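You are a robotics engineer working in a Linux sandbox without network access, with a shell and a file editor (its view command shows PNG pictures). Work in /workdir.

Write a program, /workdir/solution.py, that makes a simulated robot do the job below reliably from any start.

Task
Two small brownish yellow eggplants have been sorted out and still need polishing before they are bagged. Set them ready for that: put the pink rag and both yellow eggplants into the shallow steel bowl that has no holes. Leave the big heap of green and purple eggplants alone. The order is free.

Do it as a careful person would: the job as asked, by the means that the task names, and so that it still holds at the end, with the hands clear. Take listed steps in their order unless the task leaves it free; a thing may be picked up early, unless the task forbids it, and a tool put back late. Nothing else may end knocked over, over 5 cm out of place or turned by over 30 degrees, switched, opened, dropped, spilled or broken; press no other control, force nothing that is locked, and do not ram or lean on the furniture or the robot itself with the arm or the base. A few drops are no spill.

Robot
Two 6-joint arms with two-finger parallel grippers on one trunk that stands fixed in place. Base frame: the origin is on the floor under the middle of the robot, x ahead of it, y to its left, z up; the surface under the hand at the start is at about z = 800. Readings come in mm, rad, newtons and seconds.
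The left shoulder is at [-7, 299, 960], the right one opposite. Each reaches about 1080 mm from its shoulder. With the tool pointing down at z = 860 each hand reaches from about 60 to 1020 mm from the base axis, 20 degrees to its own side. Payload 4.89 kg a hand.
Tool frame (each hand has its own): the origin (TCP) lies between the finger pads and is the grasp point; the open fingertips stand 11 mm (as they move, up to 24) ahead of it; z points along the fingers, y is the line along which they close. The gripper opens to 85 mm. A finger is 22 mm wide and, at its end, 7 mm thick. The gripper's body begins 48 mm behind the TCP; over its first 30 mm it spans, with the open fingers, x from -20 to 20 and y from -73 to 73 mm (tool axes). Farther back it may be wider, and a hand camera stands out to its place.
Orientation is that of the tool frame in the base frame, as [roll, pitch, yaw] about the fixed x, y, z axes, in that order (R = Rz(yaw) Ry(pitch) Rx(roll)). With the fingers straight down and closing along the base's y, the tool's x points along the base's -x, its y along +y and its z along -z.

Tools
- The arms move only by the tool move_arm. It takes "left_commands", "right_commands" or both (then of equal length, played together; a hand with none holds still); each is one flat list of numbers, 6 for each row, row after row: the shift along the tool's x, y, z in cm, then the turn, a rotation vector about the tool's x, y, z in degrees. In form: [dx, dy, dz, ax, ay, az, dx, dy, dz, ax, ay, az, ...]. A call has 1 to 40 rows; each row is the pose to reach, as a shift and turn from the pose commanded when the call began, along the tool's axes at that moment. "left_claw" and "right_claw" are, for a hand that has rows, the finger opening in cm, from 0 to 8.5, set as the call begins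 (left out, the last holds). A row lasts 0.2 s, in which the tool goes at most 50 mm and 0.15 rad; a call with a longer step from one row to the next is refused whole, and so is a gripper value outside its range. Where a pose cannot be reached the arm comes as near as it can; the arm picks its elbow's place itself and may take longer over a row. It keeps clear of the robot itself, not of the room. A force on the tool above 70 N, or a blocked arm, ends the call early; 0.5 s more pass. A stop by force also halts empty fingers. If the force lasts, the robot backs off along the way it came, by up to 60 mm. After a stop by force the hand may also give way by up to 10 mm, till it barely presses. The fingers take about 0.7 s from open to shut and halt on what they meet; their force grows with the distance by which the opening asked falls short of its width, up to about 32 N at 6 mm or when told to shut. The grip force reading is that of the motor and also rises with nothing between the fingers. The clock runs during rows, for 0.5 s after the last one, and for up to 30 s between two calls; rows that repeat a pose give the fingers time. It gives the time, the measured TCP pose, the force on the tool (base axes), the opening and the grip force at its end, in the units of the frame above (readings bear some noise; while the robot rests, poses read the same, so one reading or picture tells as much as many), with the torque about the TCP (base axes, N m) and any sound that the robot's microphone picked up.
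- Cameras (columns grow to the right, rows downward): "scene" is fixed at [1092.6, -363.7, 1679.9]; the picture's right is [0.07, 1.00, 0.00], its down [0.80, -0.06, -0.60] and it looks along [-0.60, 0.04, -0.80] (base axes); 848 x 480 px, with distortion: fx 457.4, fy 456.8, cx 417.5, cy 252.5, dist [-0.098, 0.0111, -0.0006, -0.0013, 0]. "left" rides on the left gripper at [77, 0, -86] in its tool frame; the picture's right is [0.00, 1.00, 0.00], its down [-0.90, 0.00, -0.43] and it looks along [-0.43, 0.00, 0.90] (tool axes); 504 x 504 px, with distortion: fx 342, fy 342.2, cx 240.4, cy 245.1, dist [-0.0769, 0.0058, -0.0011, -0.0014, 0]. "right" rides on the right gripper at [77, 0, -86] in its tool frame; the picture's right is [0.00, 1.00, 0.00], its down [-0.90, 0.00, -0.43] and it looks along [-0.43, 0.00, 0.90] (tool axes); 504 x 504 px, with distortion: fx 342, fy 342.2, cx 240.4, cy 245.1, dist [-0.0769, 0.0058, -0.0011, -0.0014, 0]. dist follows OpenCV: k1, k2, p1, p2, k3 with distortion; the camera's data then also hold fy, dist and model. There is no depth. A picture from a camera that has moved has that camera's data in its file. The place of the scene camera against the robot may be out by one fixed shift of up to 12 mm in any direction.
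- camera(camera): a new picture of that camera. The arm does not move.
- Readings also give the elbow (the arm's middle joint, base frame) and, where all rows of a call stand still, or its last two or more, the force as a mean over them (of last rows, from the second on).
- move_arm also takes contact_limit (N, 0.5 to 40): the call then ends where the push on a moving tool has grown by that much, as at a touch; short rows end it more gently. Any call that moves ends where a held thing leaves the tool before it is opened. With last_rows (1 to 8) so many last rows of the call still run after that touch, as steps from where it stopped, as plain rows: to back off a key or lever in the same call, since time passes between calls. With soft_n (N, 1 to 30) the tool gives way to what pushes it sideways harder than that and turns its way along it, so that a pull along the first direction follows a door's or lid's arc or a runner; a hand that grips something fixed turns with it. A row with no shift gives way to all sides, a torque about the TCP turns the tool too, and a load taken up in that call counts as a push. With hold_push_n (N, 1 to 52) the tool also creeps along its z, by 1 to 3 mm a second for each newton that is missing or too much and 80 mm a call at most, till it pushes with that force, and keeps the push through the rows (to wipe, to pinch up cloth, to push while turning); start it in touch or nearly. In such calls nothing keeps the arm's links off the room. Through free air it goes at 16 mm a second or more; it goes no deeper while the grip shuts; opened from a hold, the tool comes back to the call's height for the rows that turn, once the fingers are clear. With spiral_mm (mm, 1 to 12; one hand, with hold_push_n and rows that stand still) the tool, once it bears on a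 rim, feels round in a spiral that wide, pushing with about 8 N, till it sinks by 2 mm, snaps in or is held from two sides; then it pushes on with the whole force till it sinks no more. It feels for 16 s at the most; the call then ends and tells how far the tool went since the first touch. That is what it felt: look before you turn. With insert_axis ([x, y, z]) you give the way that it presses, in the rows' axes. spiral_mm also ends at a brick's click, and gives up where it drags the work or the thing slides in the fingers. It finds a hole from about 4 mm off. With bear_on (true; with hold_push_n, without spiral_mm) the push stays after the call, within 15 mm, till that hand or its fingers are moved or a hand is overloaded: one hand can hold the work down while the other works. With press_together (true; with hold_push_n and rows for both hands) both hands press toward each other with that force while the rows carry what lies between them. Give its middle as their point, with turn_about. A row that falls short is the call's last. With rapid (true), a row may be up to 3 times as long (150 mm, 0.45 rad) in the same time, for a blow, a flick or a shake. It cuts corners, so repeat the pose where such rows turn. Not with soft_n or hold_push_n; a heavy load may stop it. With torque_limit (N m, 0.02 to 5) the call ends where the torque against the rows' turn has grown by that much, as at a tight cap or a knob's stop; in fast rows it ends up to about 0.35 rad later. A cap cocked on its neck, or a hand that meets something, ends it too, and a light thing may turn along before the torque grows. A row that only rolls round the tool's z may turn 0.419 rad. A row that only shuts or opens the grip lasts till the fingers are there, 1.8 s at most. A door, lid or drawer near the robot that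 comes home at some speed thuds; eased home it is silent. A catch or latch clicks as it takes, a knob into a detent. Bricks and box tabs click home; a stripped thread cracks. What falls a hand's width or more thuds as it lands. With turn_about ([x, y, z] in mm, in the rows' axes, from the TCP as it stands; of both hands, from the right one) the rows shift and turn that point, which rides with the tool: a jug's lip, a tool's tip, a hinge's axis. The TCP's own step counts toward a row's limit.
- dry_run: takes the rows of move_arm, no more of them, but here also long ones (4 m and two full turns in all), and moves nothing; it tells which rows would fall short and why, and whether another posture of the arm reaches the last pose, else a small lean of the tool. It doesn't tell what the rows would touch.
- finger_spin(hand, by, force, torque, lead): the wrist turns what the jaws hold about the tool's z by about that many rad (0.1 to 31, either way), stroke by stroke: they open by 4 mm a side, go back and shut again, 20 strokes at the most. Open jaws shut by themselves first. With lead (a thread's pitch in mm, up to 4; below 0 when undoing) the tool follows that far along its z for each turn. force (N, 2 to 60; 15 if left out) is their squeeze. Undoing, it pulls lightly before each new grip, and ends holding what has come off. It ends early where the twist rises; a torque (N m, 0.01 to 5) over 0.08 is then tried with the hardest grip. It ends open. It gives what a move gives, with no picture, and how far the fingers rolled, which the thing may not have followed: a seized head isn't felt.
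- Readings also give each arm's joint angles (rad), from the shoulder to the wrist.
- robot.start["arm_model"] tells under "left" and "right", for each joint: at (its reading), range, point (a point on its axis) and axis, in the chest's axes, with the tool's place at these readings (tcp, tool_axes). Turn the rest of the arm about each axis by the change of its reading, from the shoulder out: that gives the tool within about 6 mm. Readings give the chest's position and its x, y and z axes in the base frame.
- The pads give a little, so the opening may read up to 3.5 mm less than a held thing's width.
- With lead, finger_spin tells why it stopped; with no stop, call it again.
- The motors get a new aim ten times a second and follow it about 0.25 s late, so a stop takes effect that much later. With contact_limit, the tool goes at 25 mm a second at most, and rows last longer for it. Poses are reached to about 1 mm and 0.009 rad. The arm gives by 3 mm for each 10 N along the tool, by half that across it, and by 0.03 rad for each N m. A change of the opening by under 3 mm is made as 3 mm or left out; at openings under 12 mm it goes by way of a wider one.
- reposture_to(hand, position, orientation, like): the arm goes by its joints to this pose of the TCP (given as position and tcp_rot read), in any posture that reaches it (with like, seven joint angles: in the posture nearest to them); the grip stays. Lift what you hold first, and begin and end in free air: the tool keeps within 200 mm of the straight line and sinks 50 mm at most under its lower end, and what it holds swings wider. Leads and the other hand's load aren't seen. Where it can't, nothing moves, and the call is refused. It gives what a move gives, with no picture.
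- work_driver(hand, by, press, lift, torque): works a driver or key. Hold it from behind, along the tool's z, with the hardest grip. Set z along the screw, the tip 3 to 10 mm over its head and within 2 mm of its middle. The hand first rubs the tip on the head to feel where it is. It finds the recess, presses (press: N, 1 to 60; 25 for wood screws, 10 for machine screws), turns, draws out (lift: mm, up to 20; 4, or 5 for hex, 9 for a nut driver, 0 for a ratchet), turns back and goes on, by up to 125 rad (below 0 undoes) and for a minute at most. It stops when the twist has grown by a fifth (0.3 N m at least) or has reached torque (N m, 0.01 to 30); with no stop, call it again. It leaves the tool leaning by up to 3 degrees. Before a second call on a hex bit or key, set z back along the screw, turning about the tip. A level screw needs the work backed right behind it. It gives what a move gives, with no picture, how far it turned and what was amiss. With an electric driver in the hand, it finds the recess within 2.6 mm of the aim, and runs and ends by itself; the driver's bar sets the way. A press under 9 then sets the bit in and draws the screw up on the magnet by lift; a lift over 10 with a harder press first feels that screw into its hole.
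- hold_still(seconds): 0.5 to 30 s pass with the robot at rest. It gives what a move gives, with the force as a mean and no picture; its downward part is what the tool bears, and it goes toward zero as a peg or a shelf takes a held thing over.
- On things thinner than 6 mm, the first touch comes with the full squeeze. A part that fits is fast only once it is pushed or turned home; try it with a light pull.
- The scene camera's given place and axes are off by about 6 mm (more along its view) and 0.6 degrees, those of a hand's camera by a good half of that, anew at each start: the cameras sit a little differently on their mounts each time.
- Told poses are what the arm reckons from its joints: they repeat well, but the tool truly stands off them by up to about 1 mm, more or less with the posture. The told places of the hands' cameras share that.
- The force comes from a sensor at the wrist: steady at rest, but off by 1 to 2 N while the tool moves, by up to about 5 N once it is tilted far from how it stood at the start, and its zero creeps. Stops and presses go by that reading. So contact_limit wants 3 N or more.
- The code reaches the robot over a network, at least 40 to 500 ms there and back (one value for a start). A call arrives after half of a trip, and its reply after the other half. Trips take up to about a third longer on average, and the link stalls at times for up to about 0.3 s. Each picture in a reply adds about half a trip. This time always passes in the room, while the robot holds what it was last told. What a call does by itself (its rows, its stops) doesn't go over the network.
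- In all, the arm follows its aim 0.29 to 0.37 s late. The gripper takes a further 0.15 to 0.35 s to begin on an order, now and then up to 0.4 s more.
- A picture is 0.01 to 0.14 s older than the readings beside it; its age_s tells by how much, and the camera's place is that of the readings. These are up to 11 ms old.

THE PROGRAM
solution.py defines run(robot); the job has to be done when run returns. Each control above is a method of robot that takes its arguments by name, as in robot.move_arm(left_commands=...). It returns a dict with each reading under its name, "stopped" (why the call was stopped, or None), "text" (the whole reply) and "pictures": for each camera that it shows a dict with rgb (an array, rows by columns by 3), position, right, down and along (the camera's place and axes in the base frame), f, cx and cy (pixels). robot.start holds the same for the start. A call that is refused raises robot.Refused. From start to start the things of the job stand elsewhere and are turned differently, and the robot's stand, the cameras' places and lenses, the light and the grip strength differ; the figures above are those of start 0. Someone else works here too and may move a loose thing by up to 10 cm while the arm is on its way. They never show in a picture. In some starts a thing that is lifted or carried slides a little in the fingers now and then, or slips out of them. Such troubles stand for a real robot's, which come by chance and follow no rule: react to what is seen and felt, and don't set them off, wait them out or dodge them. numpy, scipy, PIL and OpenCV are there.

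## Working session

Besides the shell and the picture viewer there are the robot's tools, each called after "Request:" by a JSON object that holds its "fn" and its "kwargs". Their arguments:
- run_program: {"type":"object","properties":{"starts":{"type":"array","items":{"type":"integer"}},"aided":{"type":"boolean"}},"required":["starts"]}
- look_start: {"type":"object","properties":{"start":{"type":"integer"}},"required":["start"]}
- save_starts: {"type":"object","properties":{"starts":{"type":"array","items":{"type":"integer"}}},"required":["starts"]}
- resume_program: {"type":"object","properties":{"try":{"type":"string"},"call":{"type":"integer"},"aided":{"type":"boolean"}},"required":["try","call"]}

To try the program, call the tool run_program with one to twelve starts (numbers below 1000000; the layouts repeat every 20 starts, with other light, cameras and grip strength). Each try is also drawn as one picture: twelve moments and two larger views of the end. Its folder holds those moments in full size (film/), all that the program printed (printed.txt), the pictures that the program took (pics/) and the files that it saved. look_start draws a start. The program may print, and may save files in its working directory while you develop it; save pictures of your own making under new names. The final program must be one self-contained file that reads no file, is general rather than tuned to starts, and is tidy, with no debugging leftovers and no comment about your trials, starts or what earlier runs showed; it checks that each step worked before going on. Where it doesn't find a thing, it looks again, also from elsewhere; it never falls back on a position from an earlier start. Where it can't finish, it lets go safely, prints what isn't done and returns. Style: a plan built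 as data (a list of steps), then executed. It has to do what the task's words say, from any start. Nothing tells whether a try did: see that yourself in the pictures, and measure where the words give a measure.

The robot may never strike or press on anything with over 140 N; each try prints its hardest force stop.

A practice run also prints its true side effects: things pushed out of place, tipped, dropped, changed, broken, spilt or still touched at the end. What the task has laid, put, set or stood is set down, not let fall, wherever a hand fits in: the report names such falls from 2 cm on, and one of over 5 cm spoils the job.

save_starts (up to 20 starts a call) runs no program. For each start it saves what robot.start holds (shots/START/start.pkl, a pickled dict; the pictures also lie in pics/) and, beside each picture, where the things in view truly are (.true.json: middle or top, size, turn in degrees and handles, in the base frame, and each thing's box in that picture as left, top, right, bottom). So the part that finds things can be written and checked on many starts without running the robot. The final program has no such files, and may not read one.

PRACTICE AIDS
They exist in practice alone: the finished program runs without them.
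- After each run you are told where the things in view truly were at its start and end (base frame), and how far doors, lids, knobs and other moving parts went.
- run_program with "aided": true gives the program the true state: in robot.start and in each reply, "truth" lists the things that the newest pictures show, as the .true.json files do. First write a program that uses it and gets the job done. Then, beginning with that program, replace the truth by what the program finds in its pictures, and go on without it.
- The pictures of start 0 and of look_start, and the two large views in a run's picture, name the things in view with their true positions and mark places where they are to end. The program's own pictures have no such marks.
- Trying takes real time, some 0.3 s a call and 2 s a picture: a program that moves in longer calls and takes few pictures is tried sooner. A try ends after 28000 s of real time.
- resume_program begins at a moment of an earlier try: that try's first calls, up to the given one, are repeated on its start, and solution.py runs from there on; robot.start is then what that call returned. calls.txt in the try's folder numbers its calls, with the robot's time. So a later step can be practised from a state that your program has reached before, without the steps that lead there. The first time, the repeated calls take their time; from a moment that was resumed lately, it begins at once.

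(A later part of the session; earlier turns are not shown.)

```bash
cd /workdir && sed -n 1,330p solution.py
```

```text
"""Put the pink rag and both brownish yellow eggplants into the shallow steel bowl.

The right hand surveys the counter, a plan is drawn up for whatever is not yet in the bowl,
and its steps are run in turn. Each step checks its own result; after a setback, and after
the last step, the counter is surveyed anew. Lengths are in mm, angles in rad.
"""
from contextlib import suppress
from dataclasses import dataclass, field
from functools import cached_property

import cv2
import numpy as np
from scipy.spatial.transform import Rotation

TABLE_Z = 800.0
COUNTER = (150.0, 1150.0, -900.0, 330.0)   # x and y range within the right arm's sight and reach
ARM_BASE = np.array([60.0, -420.0])
EGG_COUNT = 2
EGG_R = 16.0
BOWL_R = 96.0
RIM_Z = TABLE_Z + 43.0
CERTAIN, DOUBTFUL = 0.82, 0.6              # scores of an eggplant's sighting
HEAP_MARGIN = 140.0                        # fruit this near to the heap belongs to it

EGG_OPEN, EGG_GRIP, EGG_RELEASE = 66.0, 27.0, 46.0   # finger openings; a tighter grip bruises
EGG_AHEAD = 11.0                           # a held eggplant's middle lies this far ahead of the TCP
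RAG_OPEN, RAG_RELEASE = 60.0, 50.0
RAG_THINNEST = 0.7                         # fingers that shut further than this are empty
TRAVEL_Z = TABLE_Z + 190.0                 # the empty hand clears everything on the counter
PARKED_LEFT = (350.0, 480.0, 1200.0)
VIEWPOINTS = ((470, -150, 1200, 0.25), (470, -520, 1200, 0.25), (720, -450, 1150, 0.0))   # x, y, z, lean
MORE_VIEWPOINTS = ((620, -680, 1150, 0.25), (390, -680, 1150, 0.35), (380, -330, 1150, 0.35),
                   (380, 100, 1150, 0.35), (640, -20, 1150, 0.25), (680, -300, 1120, 0.35))
MAX_ROUNDS = 12


class Setback(Exception):
    """A step did not have its effect; the counter has to be looked over again."""


class OutOfReach(Setback):
    """The arm can follow none of the ways offered, and has not moved."""


# ---------------------------------------------------------------- geometry

def ramp(x, lo, hi):
    """0 at lo, 1 at hi, linear in between."""
    return np.clip((x - lo) / (hi - lo), 0.0, 1.0)


def heading(angle):
    return np.stack([np.cos(angle), np.sin(angle)], -1)


def apart(a, b):
    """Level distance between points."""
    return np.linalg.norm(np.asarray(a)[..., :2] - np.asarray(b)[..., :2], axis=-1)


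def grid(area, z, step):
    """Points of a level grid over (x from, x to, y from, y to)."""
    x, y = np.meshgrid(np.arange(area[0], area[1] + 1e-6, step),
                       np.arange(area[2], area[3] + 1e-6, step), indexing="ij")
    return np.stack([x, y, np.full_like(x, z)], -1)


def around(point, reach):
    return point[0] - reach, point[0] + reach, point[1] - reach, point[1] + reach


def disc(radius):
    return cv2.getStructuringElement(cv2.MORPH_ELLIPSE, (2 * radius + 1,) * 2)


def upright(yaw, lean=0.0, toward=None):
    """Fingers down, turned by yaw, the wrist leaning to the compass direction `toward` (or yaw)."""
    toward = yaw if toward is None else toward
    tilt = Rotation.from_rotvec(lean * np.array([-np.sin(toward), np.cos(toward), 0.0]))
    return (tilt * Rotation.from_euler("z", yaw)).as_matrix() @ np.diag([-1.0, 1.0, -1.0])


def outward(point):
    """Compass direction from the right arm's base to a point."""
    return float(np.arctan2(point[1] - ARM_BASE[1], point[0] - ARM_BASE[0]))


def at_height(point, z):
    return np.array([point[0], point[1], z], float)


def segment_distance(point, start, end):
    """Level distance of a point from a segment."""
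    way = (end - start)[:2]
    share = np.clip((point - start)[:2] @ way / max(way @ way, 1.0), 0.0, 1.0)
    return apart(point, start[:2] + share * way)


# ---------------------------------------------------------------- seeing

class View:
    """One picture, white-balanced on the tiles, with its camera model and colour maps.

    A strict view suits a close look into the bowl: it does not take dull reflections in the
    steel, or the rag's lemon trim, for eggplant skin.
    """

    def __init__(self, pic, strict=False):
        self.strict = strict
        self.origin = np.array(pic["position"], float)
        self.axes = np.array([pic["right"], pic["down"], pic["along"]], float)
        self.focal = np.array([pic["f"], pic.get("fy", pic["f"])], float)
        self.centre = np.array([pic["cx"], pic["cy"]], float)
        self.dist = np.array(pic.get("dist", [0.0] * 5), float)
        rgb = cv2.GaussianBlur(np.asarray(pic["rgb"], np.float32), (0, 0), 0.8)
        top, low = rgb.max(2), rgb.min(2)
        pale = (low > 0.65 * top) & (top > 70) & (top < 245)
        white = np.median(rgb[pale], axis=0) if pale.sum() > 500 else 170.0
        self.rgb = (rgb / white).astype(np.float32)
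        red, green, blue = np.moveaxis(self.rgb, 2, 0)
        total = red + green + blue + 0.03
        self.light = total / 3
        self.red_green = (red - green) / total
        self.green_blue = (green - blue) / total

    @cached_property
    def yellow(self):
        """How much each pixel looks like brownish yellow skin."""
        depth = self.green_blue + np.minimum(self.red_green, 0)
        skin = (ramp(depth, 0.035, 0.095) * ramp(self.red_green, -0.10, -0.05)
                * ramp(self.red_green, 0.22, 0.16) * ramp(self.light, 0.85, 0.6))
        if self.strict:
            warmth = self.red_green / np.maximum(self.green_blue, 0.01)
            skin *= ramp(depth, 0.08, 0.13) * (1 - ramp(self.light, 0.38, 0.46) * ramp(warmth, 0.2, 0.12))
        return skin

    @cached_property
    def green(self):
        """How much each pixel looks like the leaf green of the heap."""
        return (ramp(self.red_green, -0.02, -0.05)
                * ramp(self.green_blue + 0.8 * self.red_green, 0.04, 0.09))

    @cached_property
    def pink(self):
        return (ramp(self.red_green, 0.10, 0.17) * ramp(self.green_blue, -0.015, -0.045)
                * ramp(self.light, 0.18, 0.26))

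    @cached_property
    def clutter(self):
        """How much each pixel differs from bare tile."""
        colour = np.abs(self.red_green) + np.abs(self.green_blue)
        return np.maximum(ramp(colour, 0.10, 0.16), ramp(self.light, 0.36, 0.26))

    def project(self, points):
        """Pixels of base-frame points; those outside the lens's field come out far off."""
        q = (np.asarray(points, float) - self.origin) @ self.axes.T
        depth = np.maximum(q[..., 2], 1e-3)
        x, y = q[..., 0] / depth, q[..., 1] / depth
        k1, k2, p1, p2, k3 = self.dist
        r2 = np.minimum(x * x + y * y, 2.0)
        gain = 1 + r2 * (k1 + r2 * (k2 + r2 * k3))
        u = x * gain + 2 * p1 * x * y + p2 * (r2 + 2 * x * x)
        v = y * gain + 2 * p2 * x * y + p1 * (r2 + 2 * y * y)
        pixels = np.stack([u, v], -1) * self.focal + self.centre
        return np.where((r2 < 2.0)[..., None], pixels, -1e4)

    def sample(self, image, points):
        """Values of a picture-sized map at base-frame points, NaN outside the picture."""
        pixels = self.project(points)
        flat = pixels.reshape(-1, 2).astype(np.float32)
        rows = np.pad(flat, ((0, -len(flat) % 1024), (0, 0))).reshape(-1, 1024, 2)
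        values = cv2.remap(image, rows, None, cv2.INTER_LINEAR,
                           borderMode=cv2.BORDER_CONSTANT, borderValue=(np.nan,) * 4)
        channels = image.shape[2:]
        return values.reshape((-1,) + channels)[:len(flat)].reshape(pixels.shape[:-1] + channels)

    def rings(self, image, centres, radii, count):
        """Samples on circles that face the camera, shaped (centres, radii, count)."""
        ray = centres - self.origin
        ray /= np.linalg.norm(ray, axis=-1, keepdims=True)
        across = np.cross(ray, self.axes[1])
        across /= np.linalg.norm(across, axis=-1, keepdims=True)
        spokes = heading(np.arange(count) * 2 * np.pi / count) @ np.stack([across, np.cross(ray, across)], 1)
        return self.sample(image, centres[:, None, None] + np.array(radii)[:, None, None] * spokes[:, None])

    def slide(self, point, z):
        """The point at height z on the line of sight through the given point."""
        return self.origin + (point - self.origin) * (z - self.origin[2]) / (point[2] - self.origin[2])


@dataclass
class Eggplant:
    centre: np.ndarray
    score: float
    view: View


@dataclass
class Rag:
    points: np.ndarray   # a level grid over the cloth
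    inset: np.ndarray    # each point's distance from the cloth's edge

    @property
    def centre(self):
        return self.points.mean(0)

    @property
    def yaw(self):
        """Direction of the long axis."""
        x, y = np.linalg.eigh(np.cov(self.points[:, :2].T))[1][:, 1]
        return float(np.arctan2(y, x))


def ball_score(view, centres):
    """Near 1 where a yellow disc of an eggplant's size is ringed by something else."""
    inside = np.nan_to_num(view.rings(view.yellow, centres, EGG_R * np.array([0.4, 0.75]), 12))
    outside = np.nan_to_num(view.rings(view.yellow, centres, EGG_R * np.array([1.35]), 16), nan=0.5)
    return inside.mean((1, 2)) - outside.mean((1, 2))


def fit_ball(view, guess):
    """Fit a ball's outline; its apparent size gives a rough height. Returns (centre, contrast)."""
    best, sharpness = np.array(guess, float), 0.0
    for reach, step, rise, band in ((9, 3, 12, 0.22), (3, 1, 4, 0.12), (1, 0.5, 1.5, 0.08)):
        heights = np.clip(best[2] + rise * np.arange(-3, 4), TABLE_Z + 4, TABLE_Z + 70)
        centres = np.concatenate([grid(around(view.slide(best, z), reach), z, step).reshape(-1, 3)
                                  for z in heights])
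        values = view.rings(view.yellow, centres, EGG_R * np.array([1 - band, 1 + band]), 40)
        contrast = np.nan_to_num(values[:, 0] - values[:, 1]).mean(1)
        best = centres[contrast.argmax()]
        sharpness = max(sharpness, float(contrast.max()))
    return best, sharpness


def find_eggplants(view, area=COUNTER, least=0.5):
    """Brownish yellow balls of an eggplant's size, the most certain first."""
    points = np.concatenate([grid(area, TABLE_Z + k * EGG_R, 3.0).reshape(-1, 3) for k in (1, 3)])
    seeds = points[np.nan_to_num(view.sample(cv2.blur(view.yellow, (7, 7)), points)) > 0.25]
    if not len(seeds):
        return []
    scores, pixels = ball_score(view, seeds), view.project(seeds)
    found = []
    while scores.max() > 0.8 * least:
        k = scores.argmax()
        centre, sharpness = fit_ball(view, seeds[k])
        size = view.focal[0] * EGG_R / np.linalg.norm(centre - view.origin)
        scores[np.linalg.norm(pixels - pixels[k], axis=1) < 1.5 * size] = 0
        redness, yellowness = (np.nansum(view.rings(image, centre[None], EGG_R * np.array([0.4, 0.6, 0.8]), 24))
                               for image in (view.red_green, view.green_blue))
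        cardboard = ramp(redness / max(yellowness, 1e-3), 0.6, 1.0)
        score = 0.5 * (ball_score(view, centre[None])[0] + sharpness) - 0.4 * cardboard
        if score > least and all(apart(view.slide(centre, e.centre[2]), e.centre) > 1.3 * EGG_R for e in found):
            found.append(Eggplant(centre, float(score), view))
    return sorted(found, key=lambda e: -e.score)


def find_heap(view):
    """Points where green fruit lies thick."""
    points = grid((COUNTER[0], COUNTER[1] + 200, COUNTER[2], COUNTER[3]), TABLE_Z + 20, 4.0)
    green = (np.nan_to_num(view.sample(view.green, points)) > 0.5).astype(np.uint8)
    pink = (np.nan_to_num(view.sample(view.pink, points)) > 0.5).astype(np.uint8)
    green[cv2.dilate(pink, disc(4)) > 0] = 0
    green = cv2.morphologyEx(green, cv2.MORPH_OPEN, disc(1))
    thick = (green > 0) & (cv2.blur(green.astype(np.float32), (25, 25)) > 0.11)
    return points[::3, ::3][thick[::3, ::3]]


def find_rag(view, area=COUNTER, z=TABLE_Z + 12):
    """The largest patch of cloth that is pink or framed by pink, or None."""
    step = 2.0
    points = grid(area, z, step)
    pink = (np.nan_to_num(view.sample(view.pink, points)) > 0.5).astype(np.uint8)
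    pink = cv2.morphologyEx(pink, cv2.MORPH_OPEN, np.ones((2, 2), np.uint8))
    joined = cv2.morphologyEx(pink, cv2.MORPH_CLOSE, disc(25), borderType=cv2.BORDER_CONSTANT, borderValue=0)
    outlines = cv2.findContours(joined, cv2.RETR_EXTERNAL, cv2.CHAIN_APPROX_SIMPLE)[0]
    if not outlines:
        return None
    cloth = cv2.drawContours(np.zeros_like(pink), [max(outlines, key=cv2.contourArea)], -1, 1, cv2.FILLED)
    if (cloth & pink).sum() * step ** 2 < 600:
        return None
    return Rag(points[cloth > 0], step * cv2.distanceTransform(cloth, cv2.DIST_L2, 3)[cloth > 0])


def find_bowl(view, area=COUNTER):
    """The best circle of the bowl's size at the height of its rim, as (centre, share of the rim seen)."""
    step, count = 2.0, 90
    margin = int(BOWL_R / step) + 2
    points = grid(np.array(area) + margin * step * np.array([-1, 1, -1, 1]), RIM_Z, step)
    flat = np.log(view.sample(view.rgb, points) + 0.1)
    gx, gy = (np.nan_to_num(np.gradient(flat, axis=k)) for k in (0, 1))
    strongest = (gx ** 2 + gy ** 2).argmax(2)[..., None]
    gx, gy = (np.take_along_axis(g, strongest, 2)[..., 0] for g in (gx, gy))
    strength = ramp(np.hypot(gx, gy), 0.015, 0.06)
    normal = np.arctan2(gy, gx)
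    rows, cols = (n - 2 * margin for n in strength.shape)
    votes = np.zeros((rows, cols), np.float32)
    for angle in np.arange(count // 2) * 2 * np.pi / count:
        edge = (strength * ramp(np.abs(np.cos(normal - angle)), 0.96, 0.99)).astype(np.float32)
        edge = 0.5 * (edge + cv2.dilate(edge, disc(1)))
        for side in (1, -1):
            i, j = margin + np.round(side * BOWL_R / step * heading(angle)).astype(int)
            votes += edge[i:i + rows, j:j + cols] / count
    votes = cv2.GaussianBlur(votes, (0, 0), 0.8)
    i, j = np.unravel_index(votes.argmax(), votes.shape)
    return points[margin + i, margin + j], float(votes[i, j])


def in_bowl(view, points, bowl, margin):
    """Whether points are seen through the bowl's mouth, which holds at any depth in it."""
    rays = points - view.origin
    on_rim = view.origin + rays * ((RIM_Z - view.origin[2]) / rays[..., 2:])
    return apart(on_rim, bowl) < BOWL_R + margin


class Locator:
    """Crosses lines of sight to a resting eggplant and learns the camera's mounting error from them."""

    def __init__(self):
        self.error = np.zeros(6)   # shift and turn of the camera, in its own axes
        self.certainty = np.diag(np.array([4.0, 4.0, 4.0, 0.006, 0.006, 0.006]) ** -2)

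    def locate(self, sightings, learn=False):
        """The eggplant's middle, or None if the sightings disagree."""
        lhs, rhs = [], []
        for seen in sightings:
            ray = seen.centre - seen.view.origin
            across = np.eye(3) - np.outer(ray, ray) / (ray @ ray)
            mount = seen.view.axes.T
            lhs.append(np.hstack([across, -across @ mount, np.cross(ray, mount.T).T]))
            rhs.append(across @ seen.view.origin)
```

```bash
cd /workdir && sed -n 330,863p solution.py
```

```text
            rhs.append(across @ seen.view.origin)
        lhs, rhs = np.vstack(lhs), np.concatenate(rhs)
        by_size = np.mean([seen.centre[2] for seen in sightings])
        for height, spread in ((by_size, 12.0), (TABLE_Z + EGG_R, 1.0)):
            normal, pull = lhs.T @ lhs, lhs.T @ rhs
            normal[3:, 3:] += self.certainty
            pull[3:] += self.certainty @ self.error
            normal[2, 2] += spread ** -2
            pull[2] += height * spread ** -2
            answer = np.linalg.solve(normal, pull)
            if answer[2] > TABLE_Z + EGG_R + 13:
                break
        if np.abs(lhs @ answer - rhs).max() > 4.5 or np.linalg.norm(answer[3:6]) > 20:
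            return None
        if learn:
            self.error, self.certainty = answer[3:], np.linalg.inv(np.linalg.inv(normal)[3:, 3:])
        return answer[:3]


# ---------------------------------------------------------------- moving

class Arm:
    """Moves one hand through poses (position, axes) given in the base frame."""

    def __init__(self, robot, side):
        self.robot, self.side, self.reading = robot, side, robot.start

    @property
    def position(self):
        return np.array(self.reading[f"{self.side}_position"], float)

    @property
    def axes(self):
        return Rotation.from_euler("xyz", self.reading[f"{self.side}_tcp_rot"]).as_matrix()

    @property
    def opening(self):
        return float(self.reading[f"{self.side}_gripper_width"])

    def call(self, control, **arguments):
        try:
            return getattr(self.robot, control)(**arguments)
        except self.robot.Refused as refusal:
            raise Setback(f"{control} was refused: {refusal}") from refusal

    def path(self, poses, pace, turn=0.14):
        """Poses through the given ones, at most `pace` and `turn` apart."""
        steps, position, axes = [], self.position, self.axes
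        for goal, goal_axes in poses:
            spin = Rotation.from_matrix(axes.T @ goal_axes).as_rotvec()
            count = max(1, int(np.ceil(max(np.linalg.norm(goal - position) / pace, np.linalg.norm(spin) / turn))))
            steps += [(position + (goal - position) * share, axes @ Rotation.from_rotvec(spin * share).as_matrix())
                      for share in np.arange(1, count + 1) / count]
            position, axes = goal, goal_axes
        return steps

    def commands(self, steps):
        position, axes = self.position, self.axes
        rows = [np.r_[axes.T @ (p - position) / 10, Rotation.from_matrix(axes.T @ a).as_rotvec(degrees=True)]
                for p, a in steps]
        return {f"{self.side}_commands": np.concatenate(rows).tolist()}

    def send(self, steps, opening=None, **options):
        """Play the steps; returns why they were stopped, or None."""
        if opening is not None:
            options[f"{self.side}_claw"] = opening / 10
        for first in range(0, len(steps), 40):
            self.reading = self.call("move_arm", **self.commands(steps[first:first + 40]), **options)
            if self.reading["stopped"]:
                break
        return self.reading["stopped"]

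    def reaches(self, poses):
        return "fall short" not in self.call("dry_run", **self.commands(self.path(poses, 120.0, 0.4)))["text"]

    def move(self, poses, pace=42.0, opening=None):
        stopped = self.send(self.path(poses, pace) + poses[-1:], opening)
        if stopped or np.linalg.norm(self.position - poses[-1][0]) > 10:
            raise Setback(stopped or "the hand fell short of its goal")

    def route(self, position, axes, height=TRAVEL_Z):
        """Poses that lead up to a safe height, across, and down to the goal."""
        poses = [(at_height(self.position, height), self.axes)] if self.position[2] < height - 5 else []
        if position[2] < height - 5:
            poses.append((at_height(position, height), axes))
        return poses + [(np.array(position, float), axes)]

    def first_in_reach(self, ways):
        """The first of some lists of poses that the arm can follow."""
        for poses in ways:
            if self.reaches(poses):
                return poses
        raise OutOfReach("the place is out of reach")

    def set_fingers(self, opening, **options):
        """Stand still till the fingers have settled; with None they keep their last order."""
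        return self.send([(self.position, self.axes)] * 6, opening, **options)

    def touch(self, goal, axes, expected_z):
        """Creep toward the goal; returns whether something was met. An early stop is tried again."""
        for _ in range(4):
            before = self.position[2]
            if not self.send(self.path([(goal, axes)], 3.5), contact_limit=4):
                return False
            if self.position[2] < expected_z or before - self.position[2] < 3:
                break
        return True

    def look(self, strict=False):
        return View(self.call("camera", camera=self.side)["pictures"][self.side], strict)


def stances(point, yaw=0.0):
    """Tool axes for working over a point: upright if the arm can, else leaning out or in."""
    out = outward(point)
    return [upright(yaw, lean, out) for lean in (0.0, 0.2, 0.35, -0.2, -0.35, 0.5)]


def finger_points(opening):
    """Points of the space that the fingers sweep as they close, in tool axes."""
    return np.array([(x, side * y, z) for z in np.arange(20.0, -46.0, -6.5) for x in (-12.0, 0.0, 12.0)
                     for side in (-1, 1) for y in np.linspace(EGG_R + 5, opening / 2 + 9 + 0.42 * (20 - z), 5)])


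def crowding(position, axes, fingers, bowl, fruit):
    """How far the fingers would reach into the safety margin of the bowl's wall or of other fruit."""
    points = position + fingers @ axes.T
    depth = RIM_Z - points[:, 2]
    gap = np.hypot(apart(points, bowl) - BOWL_R + 0.6 * np.maximum(depth, 0), np.minimum(depth, 0)).min()
    for centre in fruit:
        above = np.maximum(points[:, 2] - centre[2] - EGG_R, 0)
        gap = min(gap, np.hypot(apart(points, centre), above).min() - EGG_R)
    return max(0.0, 14.0 - gap)


def cheapest(options, count=25):
    """The values of (cost, value) pairs, the cheapest first."""
    return [value for _, value in sorted(options, key=lambda option: option[0])[:count]]


def half_turn(angle, middle=0.0):
    """The same line's direction within a quarter turn of `middle`."""
    return middle + (angle - middle + np.pi / 2) % np.pi - np.pi / 2


# ---------------------------------------------------------------- the job

@dataclass
class Scene:
    """What a survey has found."""
    bowl: np.ndarray = None
    rag: Rag = None                                  # only if it still has to be fetched
    rag_in_bowl: bool = False
    inside: list = field(default_factory=list)       # middles of the eggplants in the bowl
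    outside: list = field(default_factory=list)      # middles of those still to be fetched


class Job:
    """The steps of the job, and what is known while they run."""

    def __init__(self, robot):
        self.arm, self.spare_arm = Arm(robot, "right"), Arm(robot, "left")
        self.locator = Locator()
        self.scene = Scene()
        self.heap = np.zeros((0, 3))
        self.load = None          # "rag", "eggplant" or None
        self.hang = 0.0           # how far the load reaches below the TCP
        self.rag_layings = 0
        self.eggs_set = 0
        self.misses = []          # places where a closer look showed no yellow eggplant
        self.ever_seen = []       # places of eggplants that the rag may have come to cover
        self.under_rag = []       # eggplants that the rag was laid on, as offsets from the bowl

    # Looking

    def is_loose(self, seen):
        """Whether a sighting lies outside the bowl and away from the heap."""
        bowl = self.scene.bowl
        return not (bowl is not None and in_bowl(seen.view, seen.centre, bowl, -6)
                    or (apart(self.heap, seen.centre) < HEAP_MARGIN).any())

    def loose_eggplants(self, sightings, least):
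        """Places of the loose eggplants among some sightings, the most certain first."""
        places = []
        for seen in sorted(sightings, key=lambda e: -e.score):
            if (seen.score > least and self.is_loose(seen)
                    and all(apart(seen.centre, place) > 55 for place in places)
                    and sum(apart(seen.centre, place) < 55 for place in self.misses) < 2):
                places.append(seen.centre)
        return places

    def survey(self):
        """Look the counter over, from more places as long as something is missing."""
        scene = self.scene = Scene()
        bowls, rags, eggs = [], [], []
        for number, (x, y, z, lean) in enumerate(VIEWPOINTS + MORE_VIEWPOINTS, 1):
            route = self.arm.route((x, y, z), upright(0.0, lean))
            if self.arm.reaches(route):
                self.arm.move(route, opening=85.0)
                view = self.arm.look()
                bowls.append(find_bowl(view))
                rags.append(find_rag(view))
                eggs += find_eggplants(view, least=DOUBTFUL)
                self.heap = np.vstack([self.heap, find_heap(view)])
            if number >= len(VIEWPOINTS) and self.sum_up(bowls, rags, eggs):
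                return
        if not (scene.rag or scene.outside):
            scene.outside = self.loose_eggplants(eggs, DOUBTFUL)[:EGG_COUNT - len(scene.inside)]

    def sum_up(self, bowls, rags, eggs):
        """Fill in the scene from the views so far; returns whether everything is accounted for."""
        scene = self.scene
        if scene.bowl is None:
            centre, share = max(bowls, key=lambda bowl: bowl[1], default=(None, 0.0))
            if share < 0.45:
                return False
            self.inspect_bowl(centre)
        if not scene.rag_in_bowl:
            scene.rag = max(filter(None, rags), key=lambda rag: len(rag.points), default=None)
        wanted = EGG_COUNT - min(len(scene.inside), self.eggs_set)
        scene.outside = self.loose_eggplants(eggs, CERTAIN)[:wanted]
        self.ever_seen += scene.outside
        return bool(scene.rag or scene.rag_in_bowl) and len(scene.outside) == wanted

    def inspect_bowl(self, guess):
        """Look into the bowl from above and note where it stands and what lies in it."""
        for _ in range(3):
            spot = at_height(guess + [10.0, 0.0, 0.0], TABLE_Z + 215)
            self.arm.move(self.arm.first_in_reach(self.arm.route(spot, axes) for axes in stances(spot)),
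                          opening=85.0)
            view = self.arm.look(strict=True)
            bowl, share = find_bowl(view, around(guess, 140))
            if share > 0.45 and apart(bowl, guess) < 25:
                break
            guess = bowl
        else:
            raise Setback("the bowl is not where it seemed to be")
        scene, area = self.scene, around(bowl, 200)
        scene.bowl = bowl
        visible = [view.slide(seen.centre, TABLE_Z + 22) for seen in find_eggplants(view, area, 0.52)
                   if in_bowl(view, seen.centre, bowl, -6)]
        hidden = [bowl + offset for offset in self.under_rag
                  if all(apart(bowl + offset, egg) > 1.5 * EGG_R for egg in visible)]
        scene.inside = (visible + hidden)[:EGG_COUNT]
        rag = find_rag(view, area)
        wanted = 0.98 if self.rag_layings < 3 and not scene.inside else 0.85
        scene.rag_in_bowl = rag is not None and in_bowl(view, rag.points, bowl, 2).mean() > wanted

    # Steps

    def park_spare_arm(self):
        self.spare_arm.move(self.spare_arm.route(PARKED_LEFT, upright(0.0)))

    def take_rag(self, rag):
        arm, fingers = self.arm, finger_points(RAG_OPEN)
        for _ in range(3):
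            spot = at_height(rag.centre, TABLE_Z + 200)
            arm.move(arm.first_in_reach(arm.route(spot, axes) for axes in stances(spot)), opening=RAG_OPEN)
            rag = find_rag(arm.look(), around(spot, 240))
            if rag is None:
                raise Setback("the rag is not where it was seen")
            *route, (pinch, axes) = arm.first_in_reach(
                arm.route(point - 100 * axes[:, 2], axes, TABLE_Z + 150) + [(point, axes)]
                for point, axes in self.rag_pinches(rag, fingers))
            arm.move(route)
            closer = find_rag(arm.look(), around(spot, 240))
            if closer and apart(closer.centre, rag.centre) < 22:
                break
            rag = closer or rag
        else:
            raise Setback("the rag does not stay in one place")
        arm.move([(pinch - 42 * axes[:, 2], axes)], pace=30.0)
        arm.touch(pinch + 14 * axes[:, 2], axes, TABLE_Z + 30)
        arm.set_fingers(0.0, hold_push_n=5)
        arm.move([(arm.position - 12 * axes[:, 2], axes)], pace=4.0, opening=0.0)
        if not RAG_THINNEST < arm.opening < 22.0:
            raise Setback("the fingers did not catch the rag")
        self.load, self.hang = "rag", float(apart(rag.points, pinch).max()) + 5

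    def rag_pinches(self, rag, fingers):
        """Poses that pinch the rag across and near its middle, clear of the bowl's wall and of fruit."""
        fruit = self.ever_seen + self.scene.inside + list(self.heap[apart(self.heap, rag.centre) < 110][::4])
        options, centre, yaw = [], rag.centre, rag.yaw
        for point, inset in zip(rag.points[::13], rag.inset[::13]):
            point = at_height(point, TABLE_Z + 22)
            for twist in (0.0, 0.8, -0.8):
                axes = upright(half_turn(yaw + twist, outward(point)))
                cost = (apart(point, centre) + 3 * max(0.0, 18 - inset) + 25 * abs(twist)
                        + 8 * crowding(point, axes, fingers, self.scene.bowl, fruit))
                options.append((cost, (point, half_turn(yaw + twist, outward(point)))))
        return [(point, upright(yaw, lean)) for point, yaw in cheapest(options, 6)
                for lean in (0.0, -0.2, 0.2, -0.4, 0.4)]

    def take_eggplant(self, centre):
        for _ in range(3):
            grasp = self.reach_round_eggplant(centre)
            if grasp:
                break
        else:
            raise Setback("the eggplant does not stay in one place")
        arm = self.arm
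        arm.move([grasp], pace=3.0, opening=EGG_RELEASE)
        arm.set_fingers(EGG_GRIP)
        self.load, self.hang = "eggplant", EGG_AHEAD + EGG_R
        self.scene.outside = [other for other in self.scene.outside if other is not centre]
        if not self.holds():
            raise Setback("the fingers did not close on the eggplant")

    def sight(self, near, reach, least=0.5):
        """The loose eggplant nearest to a point in a new picture, or None."""
        view = self.arm.look()
        seen = [(apart(view.slide(e.centre, near[2]), near), e)
                for e in find_eggplants(view, around(near, reach + 30), least) if self.is_loose(e)]
        return next(iter(cheapest([pair for pair in seen if pair[0] < reach])), None)

    def hover(self, centre, ahead, yaws, height):
        """Hold the hand so that the eggplant lies `ahead` of it, in tool axes."""
        self.arm.move(self.arm.first_in_reach(
            self.arm.route(centre - axes @ ahead, axes, height)
            for tried in zip(*(stances(centre, yaw) for yaw in yaws)) for axes in tried), opening=EGG_OPEN)

    def find_again(self, guess):
        """A close sighting of the eggplant that was seen near a point, from a second side if need be."""
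        for yaws, least in (((0.0, outward(guess)), 0.7), ((-1.0, 1.0), DOUBTFUL)):
            with suppress(OutOfReach):
                self.hover(guess, np.array([35.0, 0.0, 175.0]), yaws, TRAVEL_Z)
                seen = self.sight(guess, 150, least)
                if seen:
                    return seen
        self.misses.append(guess)
        raise Setback("no yellow eggplant lies in reach where one was seen")

    def reach_round_eggplant(self, guess):
        """Sight an eggplant from several sides and bring the open fingers down round it.

        Returns the pose in which to close them, or None if it moved meanwhile.
        """
        arm = self.arm
        sightings = [self.find_again(guess)]
        centre = sightings[0].centre
        for ahead, yaws in (((-10.0, 0.0, 115.0), (1.2, -1.2)), ((70.0, 0.0, 115.0), (0.0, outward(centre)))):
            self.hover(centre, np.array(ahead), yaws, 0.0)
            sightings.append(self.sight(centre, 40))
            centre = self.locator.locate(sightings) if all(sightings) else None
            if centre is None:
                return None
        *route, (_, axes) = arm.first_in_reach(
            [(centre - (EGG_AHEAD + back) * axes[:, 2], axes) for back in (100, 60, 0)]
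            for axes in self.egg_grasps(centre, sightings[-1].view))
        arm.move(route)
        sightings.append(self.sight(centre, 30))
        centre = self.locator.locate(sightings) if all(sightings) else None
        if centre is None:
            return None
        grasp = centre - EGG_AHEAD * axes[:, 2]
        arm.move([(grasp - 32 * axes[:, 2], axes)], pace=20.0)
        if arm.touch(grasp, axes, grasp[2] + 6):
            if arm.position[2] > grasp[2] + 14:
                return None
            arm.move([(arm.position - 6 * axes[:, 2], axes)])
        sightings.append(self.sight(centre, 25, 0.4))
        centre = self.locator.locate(sightings, learn=True) if all(sightings) else None
        if centre is None:
            return None
        return at_height(centre - EGG_AHEAD * axes[:, 2], arm.position[2]), axes

    def egg_grasps(self, centre, view):
        """Tool axes for taking an eggplant, those that leave the fingers most room first."""
        fingers = finger_points(EGG_OPEN)
        tips = fingers[fingers[:, 2] > 0]
        fruit = [other for other in self.scene.outside if apart(other, centre) > 60]
        on_table = centre[2] < TABLE_Z + EGG_R + 13
        options = []
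        for yaw in outward(centre) + np.radians(np.arange(-90, 91, 15)):
            for lean in (0.0, 0.25, -0.25, 0.45, -0.45):
                axes = upright(yaw, lean)
                position = centre - EGG_AHEAD * axes[:, 2]
                footprint = (position + tips @ axes.T) * [1, 1, 0] + [0, 0, centre[2]]
                clutter = np.nan_to_num(view.sample(view.clutter, footprint)).mean() if on_table else 0.0
                cost = crowding(position, axes, fingers, self.scene.bowl, fruit) + 20 * clutter
                options.append((cost + 1.5 * abs(yaw) + 8 * abs(lean), axes))
        return cheapest(options, len(options))

    def holds(self):
        if self.load == "rag":
            return self.arm.opening > RAG_THINNEST
        return self.load == "eggplant" and EGG_GRIP + 1.2 < self.arm.opening < 2 * EGG_R + 6

    def check_load(self):
        if not self.holds():
            raise Setback(f"the {self.load} is no longer between the fingers")

    def carry(self, poses, pace=28.0):
        """Move with the load and make sure that it is still there."""
        self.arm.move(poses, pace)
        self.check_load()

    def bring_over_bowl(self):
        """Lift the load, carry it over the bowl and make sure that the bowl is under it."""
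        arm, scene = self.arm, self.scene
        start, axes = arm.position, arm.axes
        tops = [RIM_Z] + [egg[2] + 42 for egg in scene.inside + scene.outside
                          if segment_distance(egg, start, scene.bowl) < 70]
        height = max(max(tops) + 14 + self.hang, start[2] + 25)
        self.carry([(start + axes[:, 2] * (height - start[2]) / axes[2, 2], axes)], pace=16.0)
        for _ in range(4):
            spot = at_height(scene.bowl - [25.0 if self.load == "eggplant" else 0.0, 0.0, 0.0], height)
            self.carry(arm.first_in_reach(arm.route(spot, axes, height) for axes in stances(spot)))
            bowl, share = find_bowl(arm.look(), around(scene.bowl, 140))
            if share < 0.33:
                height += 50
                continue
            shift, scene.bowl = bowl - scene.bowl, bowl
            scene.inside = [egg + shift for egg in scene.inside]
            if np.linalg.norm(shift) < 15:
                return
        raise Setback("the bowl is not to be seen under the hand")

    def set_down(self, places, release):
        """Lower the load till it bears, let go and rise.

        The places are (offset from the bowl's middle, axes); the first in reach is used.
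        """
        arm, scene = self.arm, self.scene
        for looks_left in (2, 1, 0):
            above, near, (point, axes) = arm.first_in_reach(
                [(at_height(scene.bowl + offset, z), axes) for z in (arm.position[2], TABLE_Z + 80, TABLE_Z + 30)]
                for offset, axes in places)
            self.carry([above, near], pace=16.0)
            if not looks_left or find_bowl(arm.look(), around(scene.bowl, 10))[1] > 0.2:
                break
            self.bring_over_bowl()
        arm.touch(at_height(point, TABLE_Z + 22), axes, TABLE_Z + 40)
        self.load = None
        arm.set_fingers(release)
        arm.move([(at_height(arm.position, TABLE_Z + 130), axes)], pace=20.0)

    def lay_rag(self):
        scene = self.scene
        self.set_down([(np.zeros(3), axes) for axes in stances(scene.bowl)], RAG_RELEASE)
        self.rag_layings += 1
        self.under_rag = [egg - scene.bowl for egg in scene.inside]
        self.inspect_bowl(scene.bowl)
        if not scene.rag_in_bowl:
            raise Setback("the rag does not lie wholly in the bowl")

    def set_eggplant(self):
        scene, fingers, options = self.scene, finger_points(EGG_RELEASE), []
        for radius in (14.0, 26.0, 38.0):
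            for bearing in np.radians(np.arange(0, 360, 20)):
                point = at_height(scene.bowl[:2] + radius * heading(bearing), TABLE_Z + 32)
                squeeze = sum(max(0.0, 52 - apart(point, egg)) for egg in scene.inside)
                for yaw in (0.0, 0.5, -0.5, 1.0, -1.0):
                    cost = (squeeze + crowding(point, upright(yaw), fingers, scene.bowl, scene.inside)
                            + 0.2 * abs(radius - 26) + 6 * abs(yaw) + 0.04 * apart(point, self.arm.position))
                    options.append((cost, (point, yaw)))
        best = cheapest(options, 4)
        before = len(scene.inside)
        self.set_down([(point - scene.bowl, stances(point, yaw)[k]) for k in range(3) for point, yaw in best],
                      EGG_RELEASE)
        self.eggs_set += 1
        self.inspect_bowl(scene.bowl)
        if len(scene.inside) <= before < EGG_COUNT:
            raise Setback("the eggplant is not to be seen in the bowl")

    def let_go(self):
        """Set down whatever is still held right where the hand is, open the fingers and rise clear."""
        arm = self.arm
        if self.load:
            arm.set_fingers(None)
        if self.holds():
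            arm.touch(at_height(arm.position, TABLE_Z + 20), arm.axes, TABLE_Z + 40)
        self.load = None
        if arm.opening < EGG_RELEASE:
            arm.set_fingers(RAG_RELEASE)
        if arm.position[2] < TRAVEL_Z:
            back = arm.position - arm.axes[:, 2] * min(TRAVEL_Z - arm.position[2], 80.0)
            arm.send(arm.path([(back, arm.axes), (at_height(back, TRAVEL_Z), arm.axes)], 25.0))


def make_plan(job):
    """The steps that are left, as (description, action, arguments).

    The rag goes in first, as a bed for the eggplants; of these the lower one is taken first,
    because its known height on the counter helps to calibrate the camera.
    """
    scene, plan = job.scene, []
    if scene.bowl is None:
        return plan
    if scene.rag:
        plan += [("take the rag", job.take_rag, (scene.rag,)),
                 ("bring it over the bowl", job.bring_over_bowl, ()),
                 ("lay it in the bowl", job.lay_rag, ())]
    for centre in sorted(scene.outside, key=lambda egg: egg[2]):
        plan += [("take a yellow eggplant", job.take_eggplant, (centre,)),
                 ("bring it over the bowl", job.bring_over_bowl, ()),
                 ("set it in the bowl", job.set_eggplant, ())]
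    return plan


def undone(scene):
    """What the scene shows to be still missing from the job."""
    if scene.bowl is None:
        return ["the steel bowl was not found, so nothing is known to be in it"]
    missing = [] if scene.rag_in_bowl else ["the pink rag is not in the bowl"]
    count = max(EGG_COUNT - len(scene.inside), len(scene.outside))
    return missing + ([f"{count} yellow eggplant(s) not seen in the bowl"] if count else [])


def execute(job, plan):
    """Run the steps in turn and return whether all worked; a setback ends them with the hand free."""
    for description, action, arguments in plan:
        print(description)
        try:
            action(*arguments)
        except Setback as setback:
            print(f"  setback: {setback}")
            with suppress(Setback):
                job.let_go()
            return False
    return True


def run(robot):
    job = Job(robot)
    execute(job, [("park the left arm", job.park_spare_arm, ())])
    for rounds_left in range(MAX_ROUNDS, -1, -1):
        if execute(job, [("survey the counter", job.survey, ())]):
            plan = make_plan(job)
            if not plan or not rounds_left:
                break
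            execute(job, plan)
    missing = undone(job.scene)
    print("Not done: " + "; ".join(missing) if missing else "Done: the rag and both eggplants are in the bowl.")
```

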